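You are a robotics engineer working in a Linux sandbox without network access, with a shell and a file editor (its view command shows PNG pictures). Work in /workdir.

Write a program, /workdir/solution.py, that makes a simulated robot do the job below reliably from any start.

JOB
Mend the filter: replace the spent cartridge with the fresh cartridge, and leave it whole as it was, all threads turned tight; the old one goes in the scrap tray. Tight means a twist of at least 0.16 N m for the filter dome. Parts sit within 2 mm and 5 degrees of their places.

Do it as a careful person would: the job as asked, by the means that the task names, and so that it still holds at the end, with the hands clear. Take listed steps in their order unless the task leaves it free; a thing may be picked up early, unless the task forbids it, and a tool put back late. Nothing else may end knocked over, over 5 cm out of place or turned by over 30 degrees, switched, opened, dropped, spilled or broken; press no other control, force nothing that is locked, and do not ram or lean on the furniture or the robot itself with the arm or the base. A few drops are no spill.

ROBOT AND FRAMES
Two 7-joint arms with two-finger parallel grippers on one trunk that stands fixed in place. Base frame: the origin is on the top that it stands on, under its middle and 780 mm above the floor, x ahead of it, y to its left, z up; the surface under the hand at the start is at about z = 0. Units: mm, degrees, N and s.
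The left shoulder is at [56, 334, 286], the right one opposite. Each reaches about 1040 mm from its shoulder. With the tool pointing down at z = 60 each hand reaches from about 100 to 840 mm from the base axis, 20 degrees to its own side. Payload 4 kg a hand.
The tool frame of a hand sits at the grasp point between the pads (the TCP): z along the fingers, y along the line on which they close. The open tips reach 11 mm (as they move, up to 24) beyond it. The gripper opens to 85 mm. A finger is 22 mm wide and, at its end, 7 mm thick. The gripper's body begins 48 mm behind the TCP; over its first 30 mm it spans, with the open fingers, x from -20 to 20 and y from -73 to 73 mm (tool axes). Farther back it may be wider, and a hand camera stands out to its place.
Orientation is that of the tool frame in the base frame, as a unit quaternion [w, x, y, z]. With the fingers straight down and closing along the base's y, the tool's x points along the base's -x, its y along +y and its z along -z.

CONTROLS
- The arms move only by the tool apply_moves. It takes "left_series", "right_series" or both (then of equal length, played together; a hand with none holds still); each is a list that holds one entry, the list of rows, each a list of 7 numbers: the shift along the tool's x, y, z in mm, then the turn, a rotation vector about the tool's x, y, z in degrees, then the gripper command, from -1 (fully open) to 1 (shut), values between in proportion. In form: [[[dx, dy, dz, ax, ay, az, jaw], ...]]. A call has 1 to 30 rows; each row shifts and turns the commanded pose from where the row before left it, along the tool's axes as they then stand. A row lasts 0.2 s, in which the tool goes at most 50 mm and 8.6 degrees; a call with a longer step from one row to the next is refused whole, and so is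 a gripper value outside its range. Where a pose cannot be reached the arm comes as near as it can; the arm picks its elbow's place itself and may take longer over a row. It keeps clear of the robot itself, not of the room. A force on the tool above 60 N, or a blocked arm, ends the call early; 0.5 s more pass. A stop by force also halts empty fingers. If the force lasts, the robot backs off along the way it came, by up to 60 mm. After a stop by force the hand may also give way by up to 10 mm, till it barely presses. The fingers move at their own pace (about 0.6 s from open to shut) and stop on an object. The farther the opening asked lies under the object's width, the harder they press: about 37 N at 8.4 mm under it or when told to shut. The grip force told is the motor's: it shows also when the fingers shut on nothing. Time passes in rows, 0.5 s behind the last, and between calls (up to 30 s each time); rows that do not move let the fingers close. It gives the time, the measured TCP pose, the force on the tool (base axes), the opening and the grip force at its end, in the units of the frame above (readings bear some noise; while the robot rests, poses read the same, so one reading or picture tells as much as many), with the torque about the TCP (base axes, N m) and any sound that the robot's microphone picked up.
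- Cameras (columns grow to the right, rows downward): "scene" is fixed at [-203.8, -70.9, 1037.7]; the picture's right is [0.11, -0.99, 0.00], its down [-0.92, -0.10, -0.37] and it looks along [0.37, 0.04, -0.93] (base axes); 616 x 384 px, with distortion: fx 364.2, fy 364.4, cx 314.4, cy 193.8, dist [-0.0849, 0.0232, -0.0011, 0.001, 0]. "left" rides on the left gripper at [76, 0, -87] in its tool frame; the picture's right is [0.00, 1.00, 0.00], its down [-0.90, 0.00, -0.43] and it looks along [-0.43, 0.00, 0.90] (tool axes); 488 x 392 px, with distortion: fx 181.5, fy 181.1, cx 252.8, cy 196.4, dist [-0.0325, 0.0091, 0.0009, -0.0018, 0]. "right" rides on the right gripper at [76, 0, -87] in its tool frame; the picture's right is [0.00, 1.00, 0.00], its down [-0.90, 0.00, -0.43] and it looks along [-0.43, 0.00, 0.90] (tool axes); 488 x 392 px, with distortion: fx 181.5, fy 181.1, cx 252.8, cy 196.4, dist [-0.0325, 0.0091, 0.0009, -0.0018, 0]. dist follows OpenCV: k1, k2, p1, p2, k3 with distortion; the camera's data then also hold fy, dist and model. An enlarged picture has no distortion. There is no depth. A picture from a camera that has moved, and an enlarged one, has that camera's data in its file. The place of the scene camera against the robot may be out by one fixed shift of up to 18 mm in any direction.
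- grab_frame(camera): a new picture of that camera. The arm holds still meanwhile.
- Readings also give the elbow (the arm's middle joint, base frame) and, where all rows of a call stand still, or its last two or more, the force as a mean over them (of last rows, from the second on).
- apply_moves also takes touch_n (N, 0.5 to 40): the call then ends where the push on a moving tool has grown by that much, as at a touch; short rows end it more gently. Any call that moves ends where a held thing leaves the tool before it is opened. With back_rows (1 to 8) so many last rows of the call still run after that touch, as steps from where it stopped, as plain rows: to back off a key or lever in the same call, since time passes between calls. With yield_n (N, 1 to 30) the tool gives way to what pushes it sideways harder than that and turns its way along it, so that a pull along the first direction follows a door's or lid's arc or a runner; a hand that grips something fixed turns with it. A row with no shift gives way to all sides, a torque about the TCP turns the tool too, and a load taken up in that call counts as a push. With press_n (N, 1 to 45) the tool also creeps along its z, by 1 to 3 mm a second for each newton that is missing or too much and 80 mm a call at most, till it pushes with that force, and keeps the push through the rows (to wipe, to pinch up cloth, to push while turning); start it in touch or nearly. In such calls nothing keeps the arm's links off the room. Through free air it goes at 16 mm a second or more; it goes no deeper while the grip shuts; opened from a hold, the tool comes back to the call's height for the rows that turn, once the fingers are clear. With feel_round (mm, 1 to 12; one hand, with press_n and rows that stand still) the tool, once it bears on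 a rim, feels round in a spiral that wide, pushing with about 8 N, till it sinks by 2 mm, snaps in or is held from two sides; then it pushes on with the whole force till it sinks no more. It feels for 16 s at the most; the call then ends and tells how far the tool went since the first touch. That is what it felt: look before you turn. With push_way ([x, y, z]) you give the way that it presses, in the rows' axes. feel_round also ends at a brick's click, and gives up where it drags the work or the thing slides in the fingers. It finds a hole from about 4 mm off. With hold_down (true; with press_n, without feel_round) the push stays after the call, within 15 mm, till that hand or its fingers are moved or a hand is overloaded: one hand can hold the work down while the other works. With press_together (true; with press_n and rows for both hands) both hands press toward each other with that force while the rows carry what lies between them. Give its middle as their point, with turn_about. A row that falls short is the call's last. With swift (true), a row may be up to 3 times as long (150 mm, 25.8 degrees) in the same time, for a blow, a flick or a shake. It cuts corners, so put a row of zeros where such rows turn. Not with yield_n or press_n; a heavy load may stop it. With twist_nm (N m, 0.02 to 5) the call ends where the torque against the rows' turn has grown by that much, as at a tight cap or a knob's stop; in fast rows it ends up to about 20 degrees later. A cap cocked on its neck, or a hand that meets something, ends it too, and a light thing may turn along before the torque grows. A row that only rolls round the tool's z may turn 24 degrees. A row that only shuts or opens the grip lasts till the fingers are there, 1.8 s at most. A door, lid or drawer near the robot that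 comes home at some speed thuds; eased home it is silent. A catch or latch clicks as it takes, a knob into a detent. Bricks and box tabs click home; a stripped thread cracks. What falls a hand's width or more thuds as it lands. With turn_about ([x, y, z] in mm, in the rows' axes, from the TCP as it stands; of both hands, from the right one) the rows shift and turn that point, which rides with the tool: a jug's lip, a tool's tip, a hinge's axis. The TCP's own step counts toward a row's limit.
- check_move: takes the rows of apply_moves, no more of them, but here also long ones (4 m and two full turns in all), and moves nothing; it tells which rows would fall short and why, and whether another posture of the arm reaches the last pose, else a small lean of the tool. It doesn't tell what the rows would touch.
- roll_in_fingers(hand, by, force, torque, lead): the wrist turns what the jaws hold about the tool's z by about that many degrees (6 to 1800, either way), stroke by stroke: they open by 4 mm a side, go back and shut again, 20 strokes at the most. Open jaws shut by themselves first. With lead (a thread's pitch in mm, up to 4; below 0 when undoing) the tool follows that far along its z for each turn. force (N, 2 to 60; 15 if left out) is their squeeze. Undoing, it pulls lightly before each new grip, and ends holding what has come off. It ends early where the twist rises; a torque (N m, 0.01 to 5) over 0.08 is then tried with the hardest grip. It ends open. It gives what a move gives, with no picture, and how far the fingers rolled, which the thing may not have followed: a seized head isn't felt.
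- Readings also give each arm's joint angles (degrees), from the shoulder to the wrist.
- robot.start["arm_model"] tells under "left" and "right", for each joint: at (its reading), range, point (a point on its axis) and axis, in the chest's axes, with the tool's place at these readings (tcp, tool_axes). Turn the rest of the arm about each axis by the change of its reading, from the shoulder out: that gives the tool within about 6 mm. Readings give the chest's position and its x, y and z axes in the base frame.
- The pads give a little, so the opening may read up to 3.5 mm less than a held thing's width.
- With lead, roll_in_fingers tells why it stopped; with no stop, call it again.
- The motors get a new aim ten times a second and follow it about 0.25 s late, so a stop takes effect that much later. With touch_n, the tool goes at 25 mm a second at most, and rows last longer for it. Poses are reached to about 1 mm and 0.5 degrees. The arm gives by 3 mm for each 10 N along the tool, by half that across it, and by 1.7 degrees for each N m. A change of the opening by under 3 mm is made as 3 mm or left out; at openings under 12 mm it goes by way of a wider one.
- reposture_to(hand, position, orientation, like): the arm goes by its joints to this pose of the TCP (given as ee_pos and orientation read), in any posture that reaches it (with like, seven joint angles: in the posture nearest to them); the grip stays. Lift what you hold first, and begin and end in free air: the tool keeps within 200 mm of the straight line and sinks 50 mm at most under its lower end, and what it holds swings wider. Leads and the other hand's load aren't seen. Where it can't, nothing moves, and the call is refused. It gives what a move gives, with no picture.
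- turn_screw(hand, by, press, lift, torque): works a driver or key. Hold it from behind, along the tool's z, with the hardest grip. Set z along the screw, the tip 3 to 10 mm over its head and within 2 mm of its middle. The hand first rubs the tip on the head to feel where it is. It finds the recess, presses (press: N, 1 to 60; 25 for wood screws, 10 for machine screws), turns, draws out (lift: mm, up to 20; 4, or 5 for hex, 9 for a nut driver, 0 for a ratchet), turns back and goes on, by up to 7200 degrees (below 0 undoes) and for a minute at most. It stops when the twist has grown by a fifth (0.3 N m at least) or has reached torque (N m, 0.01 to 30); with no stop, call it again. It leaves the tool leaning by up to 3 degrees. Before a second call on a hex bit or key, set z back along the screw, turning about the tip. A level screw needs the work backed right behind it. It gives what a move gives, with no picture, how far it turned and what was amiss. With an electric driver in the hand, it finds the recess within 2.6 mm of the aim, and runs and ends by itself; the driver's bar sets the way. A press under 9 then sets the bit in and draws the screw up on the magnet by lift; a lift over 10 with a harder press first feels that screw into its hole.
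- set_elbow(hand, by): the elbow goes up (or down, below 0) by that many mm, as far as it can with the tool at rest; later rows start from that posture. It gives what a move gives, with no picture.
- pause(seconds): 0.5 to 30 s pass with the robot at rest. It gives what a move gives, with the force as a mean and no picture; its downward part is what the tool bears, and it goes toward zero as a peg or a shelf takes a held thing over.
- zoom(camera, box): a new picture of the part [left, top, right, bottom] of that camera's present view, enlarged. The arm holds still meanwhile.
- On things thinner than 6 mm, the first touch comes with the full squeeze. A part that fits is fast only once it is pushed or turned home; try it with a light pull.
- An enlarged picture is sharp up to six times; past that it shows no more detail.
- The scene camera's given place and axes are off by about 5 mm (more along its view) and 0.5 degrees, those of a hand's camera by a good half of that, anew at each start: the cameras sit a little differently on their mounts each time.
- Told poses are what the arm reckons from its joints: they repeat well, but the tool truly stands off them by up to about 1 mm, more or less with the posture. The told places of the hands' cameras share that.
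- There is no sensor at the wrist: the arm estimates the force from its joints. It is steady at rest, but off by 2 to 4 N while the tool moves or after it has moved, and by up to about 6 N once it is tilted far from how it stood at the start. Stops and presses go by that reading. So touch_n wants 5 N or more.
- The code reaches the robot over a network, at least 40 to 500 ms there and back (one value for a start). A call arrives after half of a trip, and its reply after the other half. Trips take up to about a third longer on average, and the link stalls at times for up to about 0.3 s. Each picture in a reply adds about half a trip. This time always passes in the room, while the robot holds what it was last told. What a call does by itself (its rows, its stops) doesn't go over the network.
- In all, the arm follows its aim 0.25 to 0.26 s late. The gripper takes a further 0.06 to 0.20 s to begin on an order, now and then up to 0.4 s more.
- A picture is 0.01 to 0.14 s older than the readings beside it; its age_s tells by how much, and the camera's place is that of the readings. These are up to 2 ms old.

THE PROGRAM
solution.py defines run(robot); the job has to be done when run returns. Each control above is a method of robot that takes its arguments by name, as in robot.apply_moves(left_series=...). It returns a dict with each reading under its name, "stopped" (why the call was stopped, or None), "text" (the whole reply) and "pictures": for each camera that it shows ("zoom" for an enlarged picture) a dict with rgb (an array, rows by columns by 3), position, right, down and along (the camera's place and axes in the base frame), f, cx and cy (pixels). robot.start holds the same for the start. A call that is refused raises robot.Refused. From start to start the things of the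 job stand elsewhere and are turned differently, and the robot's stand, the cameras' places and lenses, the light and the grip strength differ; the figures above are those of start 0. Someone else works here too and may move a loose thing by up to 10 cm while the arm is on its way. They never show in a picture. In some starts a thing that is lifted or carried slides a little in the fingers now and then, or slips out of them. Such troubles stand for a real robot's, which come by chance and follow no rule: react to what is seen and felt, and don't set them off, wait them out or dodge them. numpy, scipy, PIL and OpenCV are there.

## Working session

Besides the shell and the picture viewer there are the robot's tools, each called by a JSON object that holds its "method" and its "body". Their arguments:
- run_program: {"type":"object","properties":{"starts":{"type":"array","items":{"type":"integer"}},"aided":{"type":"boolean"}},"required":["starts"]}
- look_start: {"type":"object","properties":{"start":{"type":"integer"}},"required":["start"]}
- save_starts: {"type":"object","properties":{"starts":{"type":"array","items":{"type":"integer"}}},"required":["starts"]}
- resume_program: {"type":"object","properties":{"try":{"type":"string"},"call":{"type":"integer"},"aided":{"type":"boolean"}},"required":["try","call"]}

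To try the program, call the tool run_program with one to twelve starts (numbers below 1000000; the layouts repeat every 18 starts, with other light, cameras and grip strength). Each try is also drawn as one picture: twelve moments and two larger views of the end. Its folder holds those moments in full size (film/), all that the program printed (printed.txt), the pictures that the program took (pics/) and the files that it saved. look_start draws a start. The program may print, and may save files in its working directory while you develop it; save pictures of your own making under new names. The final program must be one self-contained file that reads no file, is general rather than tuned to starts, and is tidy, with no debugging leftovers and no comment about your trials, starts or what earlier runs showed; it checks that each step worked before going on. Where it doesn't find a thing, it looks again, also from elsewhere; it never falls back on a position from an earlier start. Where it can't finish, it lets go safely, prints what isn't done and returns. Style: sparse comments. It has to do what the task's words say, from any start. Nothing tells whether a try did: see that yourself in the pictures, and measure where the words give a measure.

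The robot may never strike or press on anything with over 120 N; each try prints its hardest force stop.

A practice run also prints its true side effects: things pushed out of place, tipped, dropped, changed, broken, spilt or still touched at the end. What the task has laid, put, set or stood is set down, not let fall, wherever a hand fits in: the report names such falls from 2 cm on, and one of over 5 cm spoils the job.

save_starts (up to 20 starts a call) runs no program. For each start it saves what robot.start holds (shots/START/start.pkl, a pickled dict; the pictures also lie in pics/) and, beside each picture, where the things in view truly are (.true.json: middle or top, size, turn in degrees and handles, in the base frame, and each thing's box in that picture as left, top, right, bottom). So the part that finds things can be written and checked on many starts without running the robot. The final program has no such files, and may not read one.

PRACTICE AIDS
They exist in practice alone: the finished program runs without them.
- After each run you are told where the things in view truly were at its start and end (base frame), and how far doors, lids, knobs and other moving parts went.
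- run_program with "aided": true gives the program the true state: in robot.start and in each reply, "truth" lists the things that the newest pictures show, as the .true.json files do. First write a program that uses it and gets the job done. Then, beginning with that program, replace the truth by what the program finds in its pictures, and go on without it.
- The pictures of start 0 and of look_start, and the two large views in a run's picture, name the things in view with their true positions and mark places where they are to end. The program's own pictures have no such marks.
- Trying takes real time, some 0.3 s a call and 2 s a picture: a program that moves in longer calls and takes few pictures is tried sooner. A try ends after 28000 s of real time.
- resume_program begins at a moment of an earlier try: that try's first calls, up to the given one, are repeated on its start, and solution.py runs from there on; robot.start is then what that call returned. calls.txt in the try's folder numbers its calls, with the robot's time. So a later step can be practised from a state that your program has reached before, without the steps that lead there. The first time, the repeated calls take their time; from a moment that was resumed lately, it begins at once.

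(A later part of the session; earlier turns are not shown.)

View /workdir/pics/all0.png

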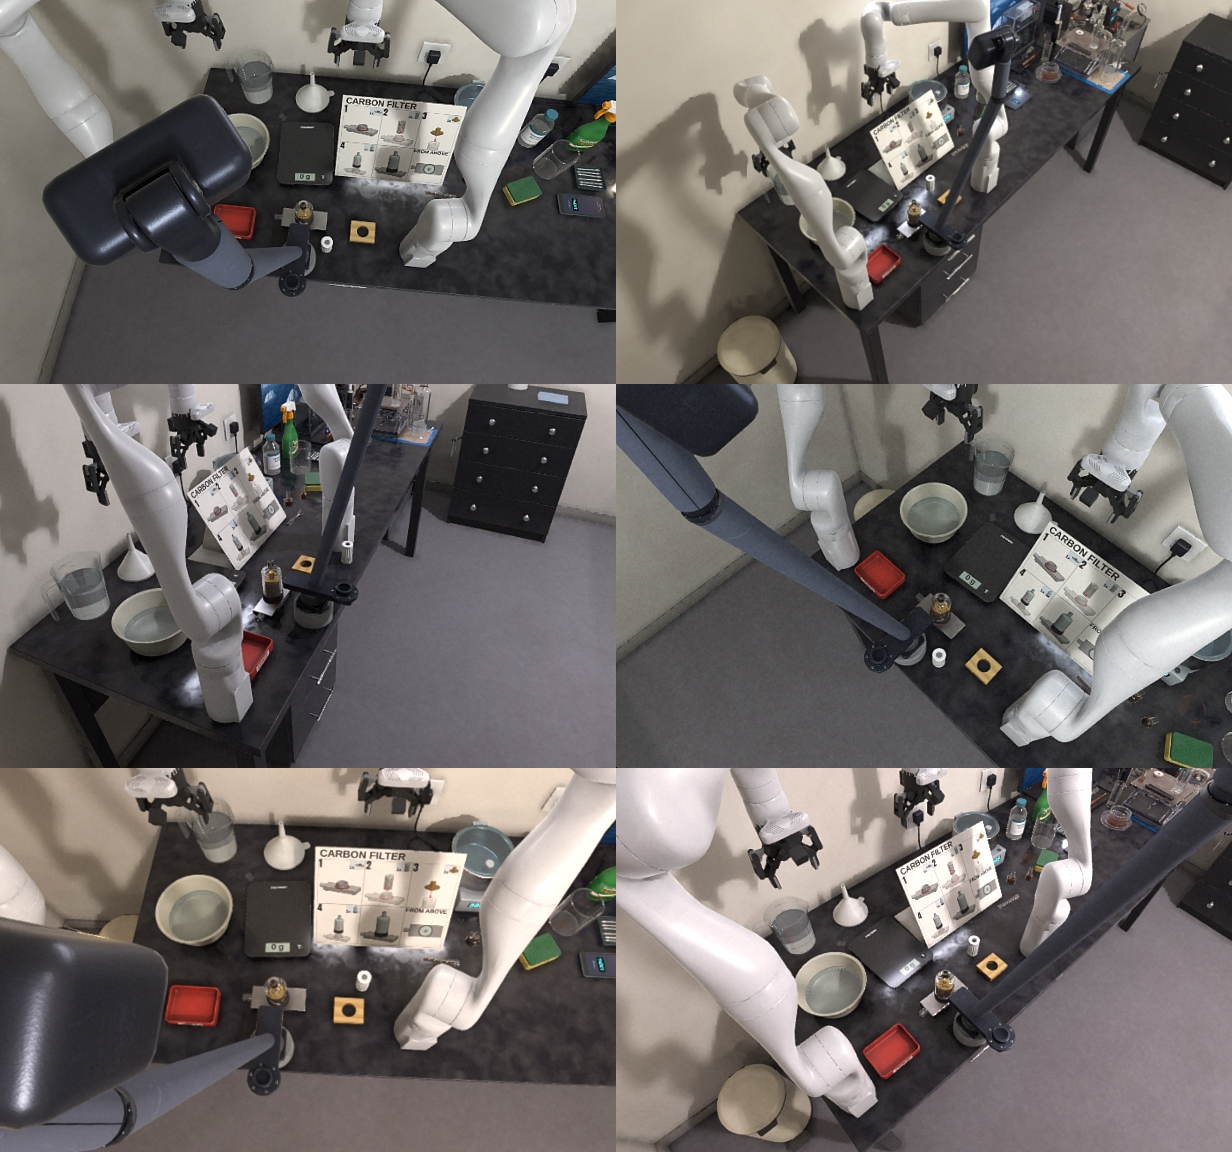

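View /workdir/pics/all1.png

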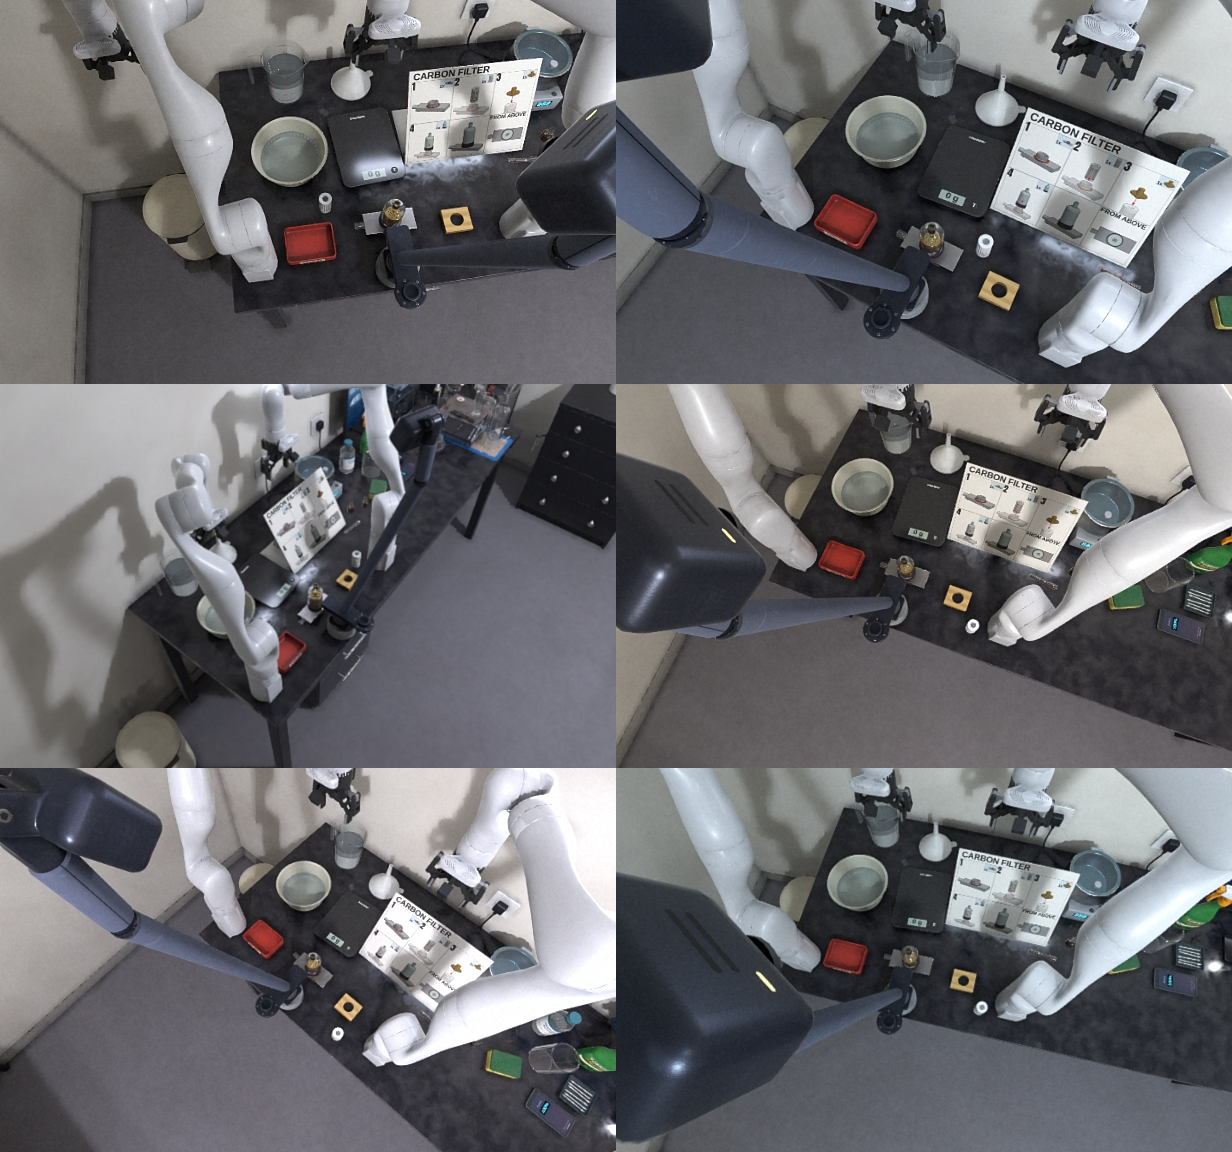

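View /workdir/pics/all2.png

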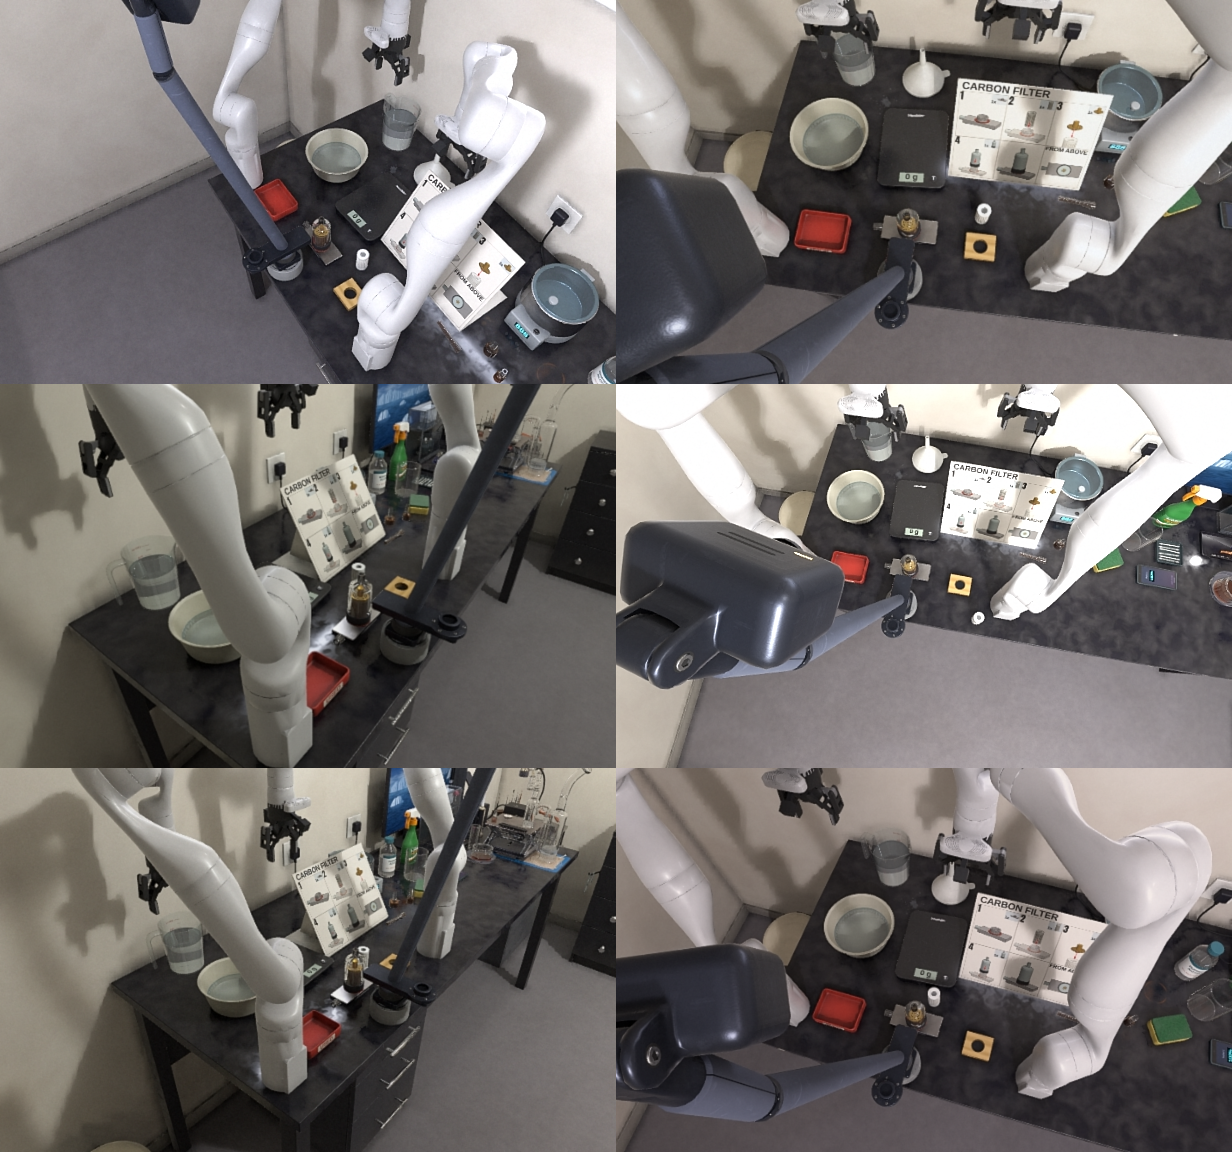

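```bash
cd /workdir; cat > solution.py <<'E'
import numpy as np, cv2
def proj(p,X):
    d=np.array(X,float)-p['position']
    return np.array([p['cx']+p['f']*(d@p['right'])/(d@p['along']),p['cy']+p['f']*(d@p['down'])/(d@p['along'])])
def run(robot):
    p=robot.start['pictures']['scene']
    for n,(X,r) in enumerate([((330,-245,115),190),((330,-160,150),80),((330,-260,150),80),((330,-350,150),80),((290,-160,60),80),((290,-260,60),80),((290,-350,60),80),((117,-5,70),110),((97,-175,10),110),((0,0,100),200)]):
        c=proj(p,X); h=r*p['f']/((np.array(X)-p['position'])@p['along'])
        z=robot.zoom(camera='scene',box=[int(c[0]-h),int(c[1]-h),int(c[0]+h),int(c[1]+h)])
        print(z['text']); print({k:(v if k!='rgb' else v.shape) for k,v in z['pictures']['zoom'].items()})
E
```

```text
(no output)
```

{"method": "run_program", "body": {"starts": [13,14], "aided": true}}

```text
start 13: the program ran to its end; ended at 2 s after 10 calls; force stops 0; side effects: none; picture: runs/003_start13/film.png
truly, at the start (base frame, mm): fresh cartridge middle [172.0, -173.0, 31.0], turned -135.0 degrees; filter dome middle [117.0, -5.0, 79.0], turned -90.0 degrees; filter scrap top [87.0, 200.0, 4.0], turned -90.0 degrees; measuring jug middle [560.0, 220.0, 73.0], turned 78.0 degrees; rinsing bowl middle [320.0, 220.0, 40.0], turned -90.0 degrees; funnel middle [555.0, 10.0, 63.0], turned -65.0 degrees; filter leaflet middle [357.0, -245.0, 115.0], turned -90.0 degrees; kitchen scale middle [335.0, 15.0, 9.0], turned -86.0 degrees; cleaner plug middle [648.0, -350.0, 150.0], turned -90.0 degrees; kitchen scale tare button middle [253.0, -46.0, 19.0], slid to -0.0 (shut 0.0, open 2.0); cleaner lid middle [498.0, -500.0, 124.0], turned to -0.0 degrees (shut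 0.0, open 95.0); cleaner cord middle [616.0, -377.0, 36.0]; scrap tray middle [87.0, 200.0, 14.0], turned -90.0 degrees; filter base middle [117.0, 6.0, 19.0], turned -90.0 degrees
truly, at the end (base frame, mm): fresh cartridge middle [172.0, -173.0, 31.0], turned -135.0 degrees; filter dome middle [117.0, -5.0, 79.0], turned -90.0 degrees; filter scrap top [87.0, 200.0, 4.0], turned -90.0 degrees; measuring jug middle [560.0, 220.0, 73.0], turned 78.0 degrees; rinsing bowl middle [320.0, 220.0, 40.0], turned -90.0 degrees; funnel middle [555.0, 10.0, 63.0], turned -65.0 degrees; filter leaflet middle [357.0, -245.0, 115.0], turned -90.0 degrees; kitchen scale middle [335.0, 15.0, 9.0], turned -86.0 degrees; cleaner plug middle [648.0, -350.0, 150.0], turned -90.0 degrees; kitchen scale tare button middle [253.0, -46.0, 19.0], slid to -0.0 (shut 0.0, open 2.0); cleaner lid middle [498.0, -500.0, 124.0], turned to -0.0 degrees (shut 0.0, open 95.0); cleaner cord middle [616.0, -377.0, 36.0]; scrap tray middle [87.0, 200.0, 14.0], turned -90.0 degrees; filter base middle [117.0, 6.0, 19.0], turned -90.0 degrees
truly, parts that move: kitchen scale tare button slides from 0 (shut) to 2 (open) mm: -0 at the start, -0 to -0 on the way, -0 at the end; cleaner lid turns from 0 (shut) to 95 (open) degrees: -0 at the start, -0 to -0 on the way, -0 at the end
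, 'f': 2200.6, 'cx': 9.8, 'cy': 523.8, 'age_s': 0.069, 'rgb': (385, 616, 3)}
5.34 times; it has an f, cx and cy of its own
{'position': array([-121.3,  -85.8,  972.2]), 'right': array([ 0.1145, -0.9934,  0.    ]), 'down': array([-0.9355, -0.1078, -0.3364]), 'along': array([ 0.3342,  0.0385, -0.9417]), 'f': 2187.1, 'cx': -229.0, 'cy': 501.4, 'age_s': 0.105, 'rgb': (385, 616, 3)}
5.25 times; it has an f, cx and cy of its own
{'position': array([-121.3,  -85.8,  972.2]), 'right': array([ 0.1145, -0.9934,  0.    ]), 'down': array([-0.9355, -0.1078, -0.3364]), 'along': array([ 0.3342,  0.0385, -0.9417]), 'f': 2147.8, 'cx': -436.8, 'cy': 473.5, 'age_s': 0.064, 'rgb': (385, 616, 3)}
5.90 times; it has an f, cx and cy of its own
{'position': array([-121.3,  -85.8,  972.2]), 'right': array([ 0.1145, -0.9934,  0.    ]), 'down': array([-0.9355, -0.1078, -0.3364]), 'along': array([ 0.3342,  0.0385, -0.9417]), 'f': 2413.8, 'cx': 14.3, 'cy': 365.7, 'age_s': 0.101, 'rgb': (385, 616, 3)}
5.80 times; it has an f, cx and cy of its own
{'position': array([-121.3,  -85.8,  972.2]), 'right': array([ 0.1145, -0.9934,  0.    ]), 'down': array([-0.9355, -0.1078, -0.3364]), 'along': array([ 0.3342,  0.0385, -0.9417]), 'f': 2372.3, 'cx': -220.4, 'cy': 337.0, 'age_s': 0.07, 'rgb': (385, 616, 3)}
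5.77 times; it has an f, cx and cy of its own
{'position': array([-121.3,  -85.8,  972.2]), 'right': array([ 0.1145, -0.9934,  0.    ]), 'down': array([-0.9355, -0.1078, -0.3364]), 'along': array([ 0.3342,  0.0385, -0.9417]), 'f': 2359.8, 'cx': -437.8, 'cy': 313.4, 'age_s': 0.086, 'rgb': (385, 616, 3)}
3.99 times; it has an f, cx and cy of its own
{'position': array([-121.3,  -85.8,  972.2]), 'right': array([ 0.1145, -0.9934,  0.    ]), 'down': array([-0.9355, -0.1078, -0.3364]), 'along': array([ 0.3342,  0.0385, -0.9417]), 'f': 1631.9, 'cx': 404.1, 'cy': 67.2, 'age_s': 0.055, 'rgb': (385, 616, 3)}
4.10 times; it has an f, cx and cy of its own
{'position': array([-121.3,  -85.8,  972.2]), 'right': array([ 0.1145, -0.9934,  0.    ]), 'down': array([-0.9355, -0.1078, -0.3364]), 'along': array([ 0.3342,  0.0385, -0.9417]), 'f': 1677.7, 'cx': 113.1, 'cy': -29.6, 'age_s': 0.082, 'rgb': (385, 616, 3)}
1.98 times; it has an f, cx and cy of its own
{'position': array([-121.3,  -85.8,  972.2]), 'right': array([ 0.1145, -0.9934,  0.    ]), 'down': array([-0.9355, -0.1078, -0.3364]), 'along': array([ 0.3342,  0.0385, -0.9417]), 'f': 810.0, 'cx': 377.4, 'cy': 29.3, 'age_s': 0.041, 'rgb': (385, 616, 3)}

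start 14: the program ran to its end; ended at 8 s after 10 calls; force stops 0; side effects: none; picture: runs/003_start14/film.png
truly, at the start (base frame, mm): fresh cartridge middle [197.0, -129.0, 31.0], turned -110.0 degrees; filter dome middle [117.0, -5.0, 79.0], turned -90.0 degrees; filter scrap top [87.0, 200.0, 4.0], turned -90.0 degrees; measuring jug middle [560.0, 220.0, 73.0], turned 78.0 degrees; filter leaflet middle [357.0, -245.0, 115.0], turned -90.0 degrees; rinsing bowl middle [320.0, 220.0, 40.0], turned -90.0 degrees; cleaner plug middle [648.0, -350.0, 150.0], turned -90.0 degrees; funnel middle [555.0, 10.0, 63.0], turned -65.0 degrees; kitchen scale middle [335.0, 15.0, 9.0], turned -86.0 degrees; kitchen scale tare button middle [253.0, -46.0, 19.0], slid to -0.0 (shut 0.0, open 2.0); cleaner lid middle [498.0, -500.0, 124.0], turned to -0.0 degrees (shut 0.0, open 95.0); cleaner cord middle [616.0, -377.0, 36.0]
truly, at the end (base frame, mm): fresh cartridge middle [197.0, -129.0, 31.0], turned -110.0 degrees; filter dome middle [117.0, -5.0, 79.0], turned -90.0 degrees; filter scrap top [87.0, 200.0, 4.0], turned -90.0 degrees; measuring jug middle [560.0, 220.0, 73.0], turned 78.0 degrees; filter leaflet middle [357.0, -245.0, 115.0], turned -90.0 degrees; rinsing bowl middle [320.0, 220.0, 40.0], turned -90.0 degrees; cleaner plug middle [648.0, -350.0, 150.0], turned -90.0 degrees; funnel middle [555.0, 10.0, 63.0], turned -65.0 degrees; kitchen scale middle [335.0, 15.0, 9.0], turned -86.0 degrees; kitchen scale tare button middle [253.0, -46.0, 19.0], slid to -0.0 (shut 0.0, open 2.0); cleaner lid middle [498.0, -500.0, 124.0], turned to -0.0 degrees (shut 0.0, open 95.0); cleaner cord middle [616.0, -377.0, 36.0]
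truly, parts that move: kitchen scale tare button slides from 0 (shut) to 2 (open) mm: -0 at the start, -0 to -0 on the way, -0 at the end; cleaner lid turns from 0 (shut) to 95 (open) degrees: -0 at the start, -0 to -0 on the way, -0 at the end
), 'f': 2569.6, 'cx': 267.2, 'cy': 556.5, 'age_s': 0.088, 'rgb': (385, 616, 3)}
6.47 times; it has an f, cx and cy of its own
{'position': array([-230.9,  618.1,  628.1]), 'right': array([-0.8001, -0.5999,  0.    ]), 'down': array([-0.3397,  0.453 , -0.8243]), 'along': array([ 0.4945, -0.6595, -0.5662]), 'f': 2691.1, 'cx': 125.1, 'cy': 661.9, 'age_s': 0.107, 'rgb': (385, 616, 3)}
6.79 times; it has an f, cx and cy of its own
{'position': array([-230.9,  618.1,  628.1]), 'right': array([-0.8001, -0.5999,  0.    ]), 'down': array([-0.3397,  0.453 , -0.8243]), 'along': array([ 0.4945, -0.6595, -0.5662]), 'f': 2824.6, 'cx': -3.9, 'cy': 757.4, 'age_s': 0.069, 'rgb': (385, 616, 3)}
6.41 times; it has an f, cx and cy of its own
{'position': array([-230.9,  618.1,  628.1]), 'right': array([-0.8001, -0.5999,  0.    ]), 'down': array([-0.3397,  0.453 , -0.8243]), 'along': array([ 0.4945, -0.6595, -0.5662]), 'f': 2663.6, 'cx': 191.7, 'cy': 345.0, 'age_s': 0.077, 'rgb': (385, 616, 3)}
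6.61 times; it has an f, cx and cy of its own
{'position': array([-230.9,  618.1,  628.1]), 'right': array([-0.8001, -0.5999,  0.    ]), 'down': array([-0.3397,  0.453 , -0.8243]), 'along': array([ 0.4945, -0.6595, -0.5662]), 'f': 2747.9, 'cx': 48.6, 'cy': 449.4, 'age_s': 0.105, 'rgb': (385, 616, 3)}
7.09 times; it has an f, cx and cy of its own
{'position': array([-230.9,  618.1,  628.1]), 'right': array([-0.8001, -0.5999,  0.    ]), 'down': array([-0.3397,  0.453 , -0.8243]), 'along': array([ 0.4945, -0.6595, -0.5662]), 'f': 2948.1, 'cx': -88.0, 'cy': 553.7, 'age_s': 0.067, 'rgb': (385, 616, 3)}
3.75 times; it has an f, cx and cy of its own
{'position': array([-230.9,  618.1,  628.1]), 'right': array([-0.8001, -0.5999,  0.    ]), 'down': array([-0.3397,  0.453 , -0.8243]), 'along': array([ 0.4945, -0.6595, -0.5662]), 'f': 1558.5, 'cx': 143.4, 'cy': 89.5, 'age_s': 0.105, 'rgb': (385, 616, 3)}
4.34 times; it has an f, cx and cy of its own
{'position': array([-230.9,  618.1,  628.1]), 'right': array([-0.8001, -0.5999,  0.    ]), 'down': array([-0.3397,  0.453 , -0.8243]), 'along': array([ 0.4945, -0.6595, -0.5662]), 'f': 1803.8, 'cx': -63.9, 'cy': 125.7, 'age_s': 0.067, 'rgb': (385, 616, 3)}
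1.85 times; it has an f, cx and cy of its own
{'position': array([-230.9,  618.1,  628.1]), 'right': array([-0.8001, -0.5999,  0.    ]), 'down': array([-0.3397,  0.453 , -0.8243]), 'along': array([ 0.4945, -0.6595, -0.5662]), 'f': 769.7, 'cx': 129.9, 'cy': 118.1, 'age_s': 0.076, 'rgb': (385, 616, 3)}
```

```bash
cd /workdir; ls runs/003_start13 runs/003_start13/pics; cat > mont.py <<'E'
import sys, cv2, numpy as np
def mont(files,out,cols=2,scale=1.0):
    ims=[cv2.imread(f) if isinstance(f,str) else f for f in files]
    h=max(i.shape[0] for i in ims); w=max(i.shape[1] for i in ims)
    rows=(len(ims)+cols-1)//cols
    M=np.zeros((rows*h,cols*w,3),np.uint8)
    for k,i in enumerate(ims):
        M[k//cols*h:k//cols*h+i.shape[0],k%cols*w:k%cols*w+i.shape[1]]=i
    if scale!=1: M=cv2.resize(M,None,fx=scale,fy=scale,interpolation=cv2.INTER_AREA if scale<1 else cv2.INTER_CUBIC)
    cv2.imwrite(out,M)
if __name__=='__main__':
    mont(sys.argv[3:],sys.argv[1],int(sys.argv[2]))
E
python3 mont.py pics/m1.png 3 runs/003_start13/pics/00[2-7]_zoom*.png;  python3 mont.py pics/m2.png 2 runs/003_start1[34]/pics/0{08,09,10}_zoom*.png
```

```text
runs/003_start13:
calls.txt
film
film.png
pics
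printed.txt
solution.py

runs/003_start13/pics:
000_left.json
000_left.png
000_right.json
000_right.png
000_scene.json
000_scene.png
001_zoom.json
001_zoom.png
002_zoom.json
002_zoom.png
003_zoom.json
003_zoom.png
004_zoom.json
004_zoom.png
005_zoom.json
005_zoom.png
006_zoom.json
006_zoom.png
007_zoom.json
007_zoom.png
008_zoom.json
008_zoom.png
009_zoom.json
009_zoom.png
010_zoom.json
010_zoom.png
```

View /workdir/pics/m1.png

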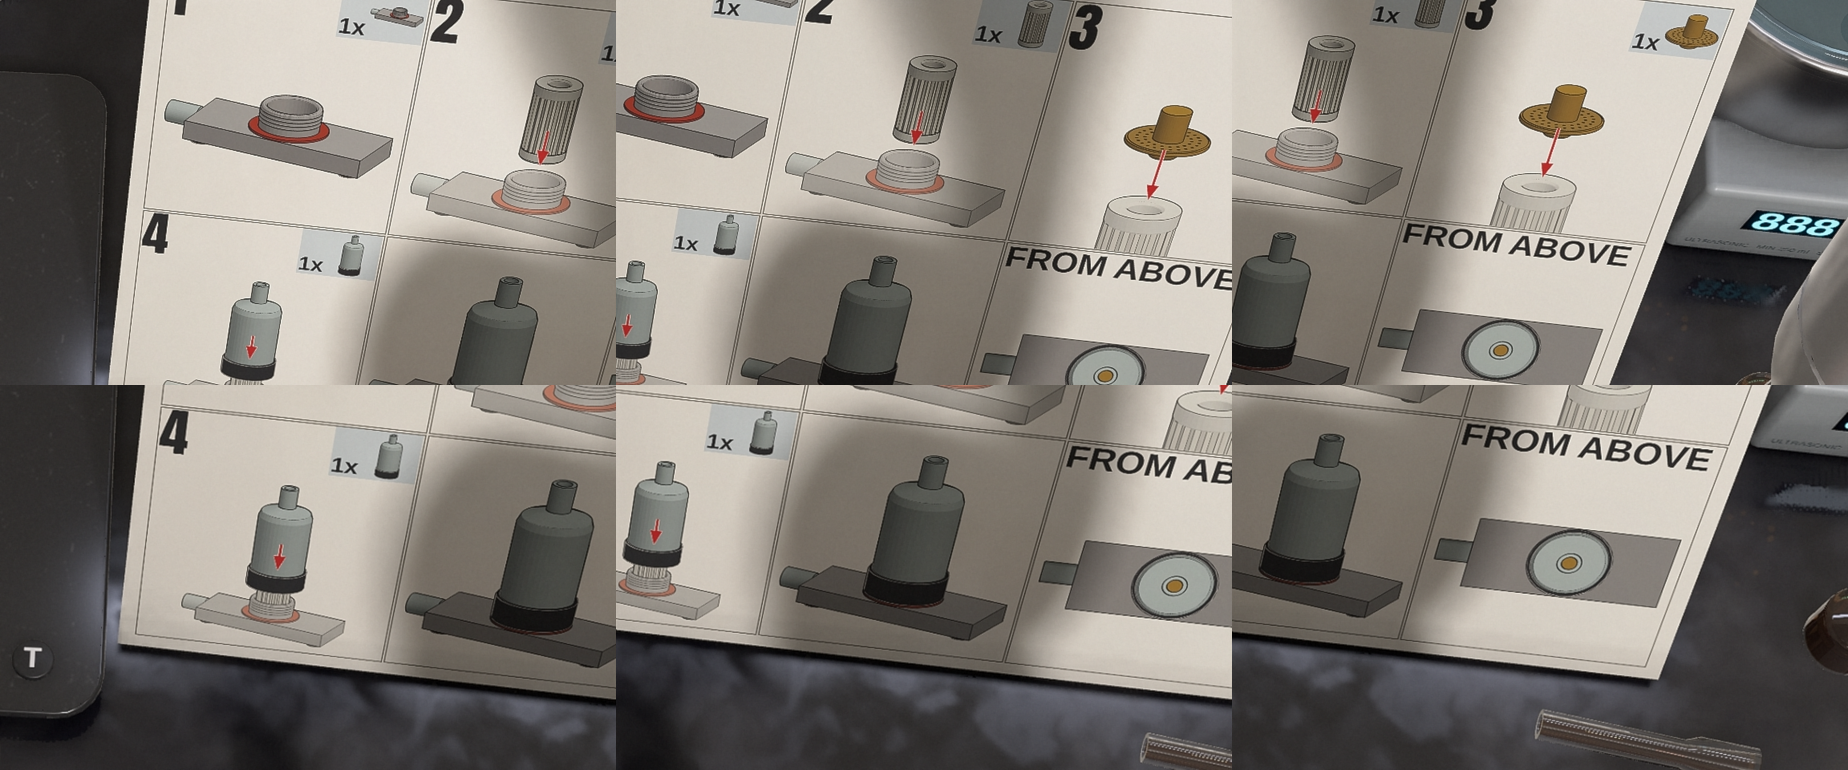

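View /workdir/pics/m2.png

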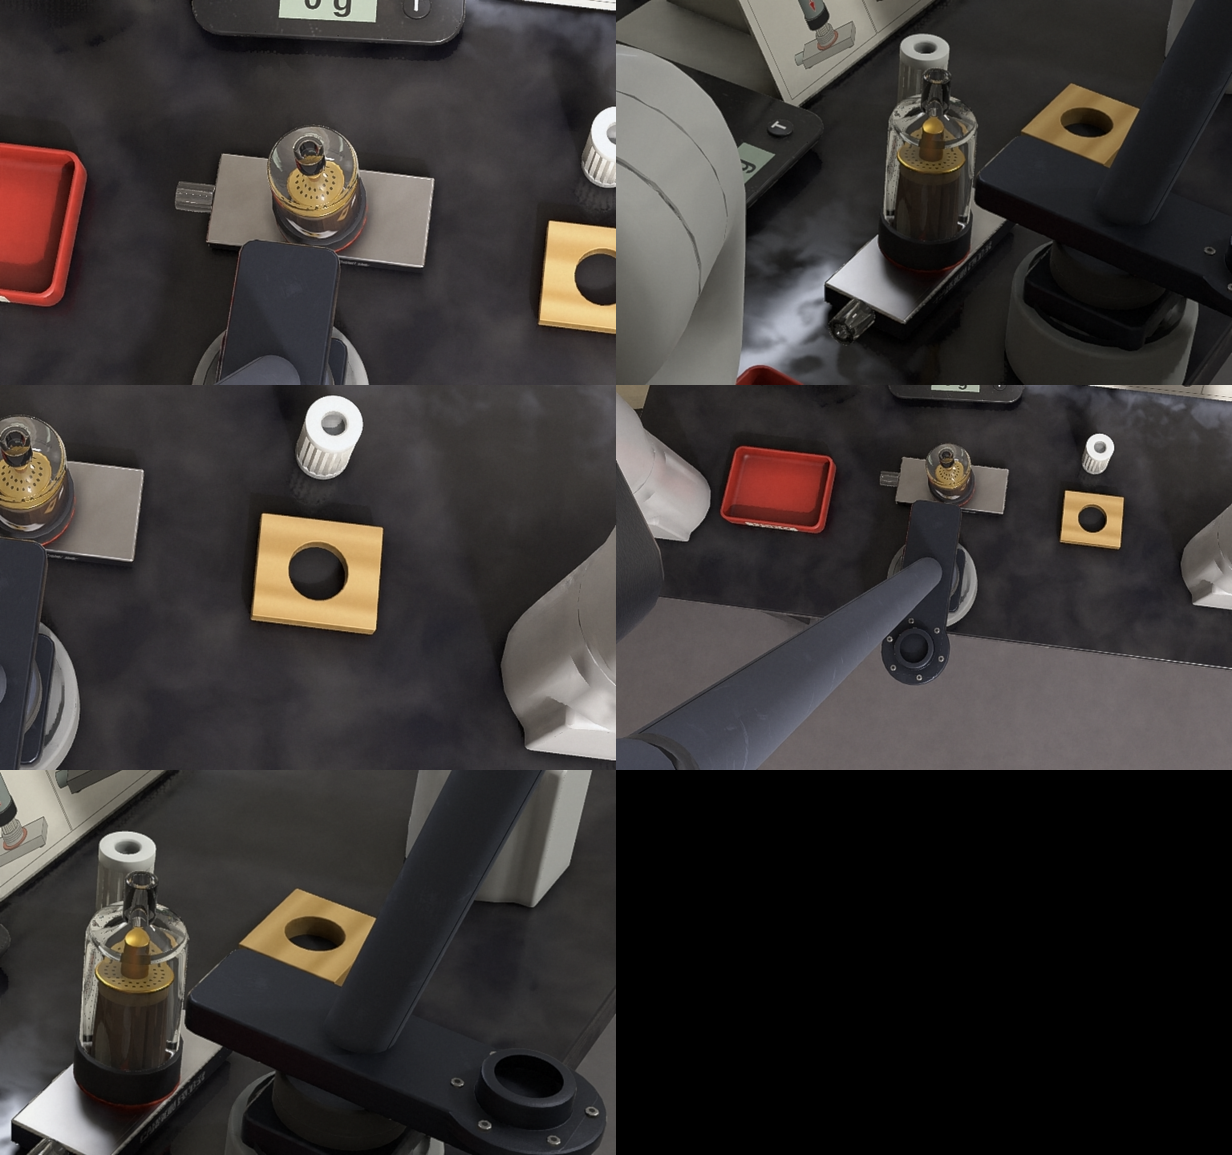

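```bash
cd /workdir; cat > lib.py <<'E'
import numpy as np, cv2, pickle
from scipy.spatial.transform import Rotation as Rot
DOWN=np.diag([-1.,1.,-1.])
def down(yaw,lean=0.):
    return Rot.from_euler('z',yaw,degrees=True).as_matrix()@DOWN@Rot.from_euler('y',lean,degrees=True).as_matrix()
def jaw(gap): return float(np.clip(1-2*gap/85.,-1,1))
def proj(p,X):
    d=np.array(X,float)-p['position']
    return np.array([p['cx']+p['f']*(d@p['right'])/(d@p['along']),p['cy']+p['f']*(d@p['down'])/(d@p['along'])])
class Rig:
    def __init__(s,robot):
        s.r=robot; s.last=robot.start; s.jaw={h:(-1. if robot.start[h+'_grip_force']<5 else 1.) for h in('left','right')}
    def pose(s,h):
        q=s.last[h+'_orientation']
        return np.array(s.last[h+'_ee_pos'],float),Rot.from_quat([q[1],q[2],q[3],q[0]]).as_matrix()
    def rows(s,h,P,R,step=40,astep=8,n=None):
        p0,R0=s.pose(h); P=np.array(P,float)
        if R is None: R=R0
        rv=Rot.from_matrix(R0.T@R).as_rotvec(degrees=True)
        n=n or max(1,int(np.ceil(max(np.linalg.norm(P-p0)/step,np.linalg.norm(rv)/astep))))
        out=[];Rk=R0
        for k in range(n):
            out.append([*(Rk.T@(P-p0)/n),*(rv/n),s.jaw[h]]); Rk=Rk@Rot.from_rotvec(rv/n,degrees=True).as_matrix()
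        return [[float(v) for v in r] for r in out]
    def play(s,h,rows,**k):
        for i in range(0,len(rows),30):
            s.last=s.r.apply_moves(**{h+'_series':[rows[i:i+30]]},**k)
            if s.last['stopped']: break
        return s.last
    def go(s,h,P,R=None,step=40,astep=8,**k):
        s.play(h,s.rows(h,P,R,step,astep),**k); s.show(h,'go %s'%np.round(P,1)); return s.last
    def grip(s,h,gap):
        s.jaw[h]=jaw(gap); s.play(h,[[0,0,0,0,0,0,s.jaw[h]]]); s.show(h,'grip %s'%gap)
    def check(s,h,P,R):
        return s.r.check_move(**{h+'_series':[s.rows(h,P,R,n=1)]})['text']
    def show(s,h,tag=''):
        L=s.last; p,R=s.pose(h)
        yaw=np.degrees(np.arctan2(-R[1,0],-R[0,0]))
        print(f"{L['time_s']:.1f} {h[0]} {tag}: p{L[h+'_ee_pos']} yaw {yaw:.1f} z{np.round(R[:2,2]*57.3,1)} F{L[h+'_contact_force']} T{L[h+'_wrist_torque']} gap {L[h+'_finger_gap']} g {L[h+'_grip_force']} j{[int(a) for a in L[h+'_joint angles']]} {L['stopped'] or ''} {L.get('sound','')}")
    def zoom(s,cam,X,r,pic=None):
        p=pic or s.r.grab_frame(camera=cam)['pictures'][cam]
        c=proj(p,X); hh=r*p['f']/((np.array(X)-p['position'])@p['along']); H,W=p['rgb'].shape[:2]
        w=hh*W/H
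        return s.r.zoom(camera=cam,box=[max(0,int(c[0]-w)),max(0,int(c[1]-hh)),min(W,int(c[0]+w)),min(H,int(c[1]+hh))])
def truth(r,names=('filter','cartridge','screen','seal','ring')):
    for t in r.get('truth',[]):
        if any(n in t['name'] for n in names) and 'leaflet' not in t['name']: print('   ',{k:v for k,v in t.items() if k!='box'})
E
cat > mk.sh <<'E'
#!/bin/bash
cat lib.py $1 > solution.py
E
chmod +x mk.sh
cat > e1.py <<'E'
def run(robot):
    g=Rig(robot); h='right'
    g.go(h,[330,-100,330],down(-90)); print(g.last['text']); print(list(g.last.keys()))
    g.go(h,[190,-5,260],down(-179))
    z=g.zoom(h,[117,-5,80],110); truth(z)
    for yaw in (-180,-150,-120,-90,-60,-30,0,-210,-240):
        print(yaw,g.check(h,[117,-5,100],down(yaw)))
    for yaw in (-180,-135,-90):
        print('low',yaw,g.check(h,[117,-5,60],down(yaw)))
    g.go(h,[117,-5,200],down(-179))
    z=g.zoom(h,[117,-5,80],70); truth(z)
    g.go(h,[117,-100,200],down(-179))
    g.go(h,[117,-100,150],down(-260))
    z=g.zoom(h,[90,-5,80],100); truth(z)
    g.zoom('scene',[117,-100,200],200)
E
./mk.sh e1.py
```

```text
(no output)
```

{"method": "run_program", "body": {"starts": [14], "aided": true}}

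```text
start 14: the program ran to its end; ended at 25 s after 25 calls; force stops 0; side effects: none; picture: runs/004_start14/film.png
truly, at the start (base frame, mm): fresh cartridge middle [197.0, -129.0, 31.0], turned -110.0 degrees; filter dome middle [117.0, -5.0, 79.0], turned -90.0 degrees; filter scrap top [87.0, 200.0, 4.0], turned -90.0 degrees; measuring jug middle [560.0, 220.0, 73.0], turned 78.0 degrees; filter leaflet middle [357.0, -245.0, 115.0], turned -90.0 degrees; rinsing bowl middle [320.0, 220.0, 40.0], turned -90.0 degrees; cleaner plug middle [648.0, -350.0, 150.0], turned -90.0 degrees; funnel middle [555.0, 10.0, 63.0], turned -65.0 degrees; kitchen scale middle [335.0, 15.0, 9.0], turned -86.0 degrees; kitchen scale tare button middle [253.0, -46.0, 19.0], slid to -0.0 (shut 0.0, open 2.0); cleaner lid middle [498.0, -500.0, 124.0], turned to -0.0 degrees (shut 0.0, open 95.0); cleaner cord middle [616.0, -377.0, 36.0]
truly, at the end (base frame, mm): fresh cartridge middle [197.0, -129.0, 31.0], turned -110.0 degrees; filter dome middle [117.0, -5.0, 79.0], turned -90.0 degrees; filter scrap top [87.0, 200.0, 4.0], turned -90.0 degrees; cartridge stand middle [97.0, -175.0, 9.0], turned -90.0 degrees; filter base middle [117.0, 6.0, 19.0], turned -90.0 degrees; kitchen scale tare button middle [253.0, -46.0, 19.0], slid to -0.0 (shut 0.0, open 2.0); measuring jug middle [560.0, 220.0, 73.0], turned 78.0 degrees; kitchen scale middle [335.0, 15.0, 9.0], turned -86.0 degrees; filter leaflet middle [357.0, -245.0, 115.0], turned -90.0 degrees; scrap tray middle [87.0, 200.0, 14.0], turned -90.0 degrees; rinsing bowl middle [320.0, 220.0, 40.0], turned -90.0 degrees; tarry glass downstem middle [238.0, -404.0, 8.0], turned -97.0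 degrees; funnel middle [555.0, 10.0, 63.0], turned -65.0 degrees
truly, parts that move: kitchen scale tare button slides from 0 (shut) to 2 (open) mm: -0 at the start, -0 to -0 on the way, -0 at the end; cleaner lid turns from 0 (shut) to 95 (open) degrees: -0 at the start, -0 to -0 on the way, -0 at the end
180 every row is in reach
-150 every row is in reach
-120 every row is in reach
-90 every row is in reach
-60 every row is in reach
-30 every row is in reach
0 every row is in reach
-210 every row is in reach
-240 every row is in reach
low -180 every row is in reach
low -135 every row is in reach
low -90 every row is in reach
15.8 r go [117  -5 200]: p[116.7, -4.9, 200.7] yaw -179.0 z[ 0.  -0.1] F[0.7, 1.3, 0.2] T[-0.08, -0.02, -0.04] gap 85.2 g 0.1 j[54, 13, -30, 115, 8, 53, -88]  
    {'name': 'fresh cartridge', 'centre': [197.0, -129.0, 31.0], 'size': [32.0, 32.0, 62.0], 'yaw': -110.0, 'tilt': 0, 'foot_top_z': [0.0, 62.0]}
    {'name': 'filter dome', 'centre': [117.0, -5.0, 79.0], 'size': [55.0, 55.0, 118.0], 'yaw': -90.0, 'tilt': 0, 'foot_top_z': [20.0, 138.0]}
    {'name': 'filter scrap', 'top': [87.0, 200.0, 4.0], 'size': [114.0, 84.0], 'yaw': -90.0}
    {'name': 'filter base', 'centre': [117.0, 6.0, 19.0], 'size': [152.0, 56.0, 38.0], 'yaw': -90.0, 'tilt': 0, 'foot_top_z': [0.0, 38.0]}
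    {'name': 'cartridge stand', 'centre': [97.0, -175.0, 9.0], 'size': [70.0, 60.0, 18.0], 'yaw': -90.0, 'tilt': 0, 'foot_top_z': [0.0, 18.0]}
    {'name': 'measuring jug', 'centre': [560.0, 220.0, 73.0], 'size': [173.0, 120.0, 145.0], 'yaw': 78.0, 'tilt': 0, 'foot_top_z': [0.0, 145.0], 'handles': [[577.0, 299.0, 80.0]]}
18.9 r go [ 117 -100  200]: p[117.2, -99.9, 199.6] yaw -179.0 z[-0.1  0.2] F[0.1, 0.6, -1.4] T[0.06, -0.05, -0.01] gap 85.2 g 0.1 j[45, 0, -29, 129, 0, 50, -73]  
22.1 r go [ 117 -100  150]: p[117.2, -99.7, 149.8] yaw 99.8 z[-0.2  0.1] F[0.2, 0.7, -0.1] T[-0.06, -0.14, -0.05] gap 85.2 g 0.1 j[52, 6, -25, 135, 4, 38, -160]  
    {'name': 'fresh cartridge', 'centre': [197.0, -129.0, 31.0], 'size': [32.0, 32.0, 62.0], 'yaw': -110.0, 'tilt': 0, 'foot_top_z': [0.0, 62.0]}
    {'name': 'filter dome', 'centre': [117.0, -5.0, 79.0], 'size': [55.0, 55.0, 118.0], 'yaw': -90.0, 'tilt': 0, 'foot_top_z': [20.0, 138.0]}
    {'name': 'filter scrap', 'top': [87.0, 200.0, 4.0], 'size': [114.0, 84.0], 'yaw': -90.0}
    {'name': 'cartridge stand', 'centre': [97.0, -175.0, 9.0], 'size': [70.0, 60.0, 18.0], 'yaw': -90.0, 'tilt': 0, 'foot_top_z': [0.0, 18.0]}
    {'name': 'filter base', 'centre': [117.0, 6.0, 19.0], 'size': [152.0, 56.0, 38.0], 'yaw': -90.0, 'tilt': 0, 'foot_top_z': [0.0, 38.0]}
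    {'name': 'measuring jug', 'centre': [560.0, 220.0, 73.0], 'size': [173.0, 120.0, 145.0], 'yaw': 78.0, 'tilt': 0, 'foot_top_z': [0.0, 145.0], 'handles': [[577.0, 299.0, 80.0]]}
```

```bash
cd /workdir; head -30 runs/004_start14/printed.txt | cut -c1-400; ls runs/004_start14/pics/*.png; python3 mont.py pics/m1.png 3 $(ls runs/004_start14/pics/*.png | grep -v 000_ | grep -v left | grep -v scene)
```

```text
3.2 r go [ 330 -100  330]: p[329.7, -100.0, 330.1] yaw -90.4 z[-0.1 -0.2] F[0.2, 0.0, -1.0] T[0.04, -0.07, -0.01] gap 85.2 g 0.1 j[16, 8, -27, 94, 4, 78, 45]  
time_s: 3.2
left_ee_pos: [483.6, 247.6, 331.8]
left_orientation: [0.0, 0.0, 1.0, 0.0]
left_contact_force: [-0.3, 0.1, -0.9]
left_wrist_torque: [-0.05, -0.04, -0.05]
left_finger_gap: 85.2
left_grip_force: 0.1
left_joint angles: [-21.8, 23.5, -49.7, 80.8, 17.8, 83.7, 152.5]
left_elbow: [209.1, 398.1, 674.1]
right_ee_pos: [329.7, -100.0, 330.1]
right_orientation: [0.001, 0.71, 0.705, -0.002]
right_contact_force: [0.2, 0.0, -1.0]
right_wrist_torque: [0.04, -0.07, -0.01]
right_finger_gap: 85.2
right_grip_force: 0.1
right_joint angles: [16.5, 8.1, -27.6, 94.5, 4.0, 78.6, 45.0]
right_elbow: [115.9, -319.8, 703.1]
right joints allow a turn about the tool's z of: [220.0, -130.0]
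chest position: [-0.1, 0.1, 285.9]
chest axes: [[1.0, 0.0, 0.0], [0.0, 1.0, 0.0], [0.0, 0.0, 1.0]]
['stopped', 'text', 'time_s', 'left_ee_pos', 'left_orientation', 'left_contact_force', 'left_wrist_torque', 'left_finger_gap', 'left_grip_force', 'left_joint angles', 'left_elbow', 'right_ee_pos', 'right_orientation', 'right_contact_force', 'right_wrist_torque', 'right_finger_gap', 'right_grip_force', 'right_joint angles', 'right_elbow', "right joints allow a turn about the tool's z of", 'chest po
6.6 r go [190  -5 260]: p[189.4, -5.6, 260.3] yaw -178.6 z[0.2 0.2] F[0.8, 0.5, 0.3] T[-0.01, -0.02, 0.01] gap 85.2 g 0.1 j[44, 10, -27, 105, 5, 65, -72]  
    {'name': 'fresh cartridge', 'centre': [197.0, -129.0, 31.0], 'size': [32.0, 32.0, 62.0], 'yaw': -110.0, 'tilt': 0, 'foot_top_z': [0.0, 62.0]}
    {'name': 'filter dome', 'centre': [117.0, -5.0, 79.0], 'size': [55.0, 55.0, 118.0], 'yaw': -90.0, 'tilt': 0, 'foot_top_z': [20.0, 138.0]}
    {'name': 'filter scrap', 'top': [87.0, 200.0, 4.0], 'size': [114.0, 84.0], 'yaw': -90.0}
    {'name': 'filter base', 'centre': [117.0, 6.0, 19.0], 'size': [152.0, 56.0, 38.0], 'yaw': -90.0, 'tilt': 0, 'foot_top_z': [0.0, 38.0]}
    {'name': 'measuring jug', 'centre': [560.0, 220.0, 73.0], 'size': [173.0, 120.0, 145.0], 'yaw': 78.0, 'tilt': 0, 'foot_top_z': [0.0, 145.0], 'handles': [[577.0, 299.0, 80.0]]}
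    {'name': 'cartridge stand', 'centre': [97.0, -175.0, 9.0], 'size': [70.0, 60.0, 18.0], 'yaw': -90.0, 'tilt': 0, 'foot_top_z': [0.0, 18.0]}
-180 every row is in reach
runs/004_start14/pics/000_left.png
runs/004_start14/pics/000_right.png
runs/004_start14/pics/000_scene.png
runs/004_start14/pics/004_right.png
runs/004_start14/pics/005_zoom.png
runs/004_start14/pics/020_right.png
runs/004_start14/pics/021_zoom.png
runs/004_start14/pics/026_right.png
runs/004_start14/pics/027_zoom.png
runs/004_start14/pics/028_scene.png
runs/004_start14/pics/029_zoom.png
```

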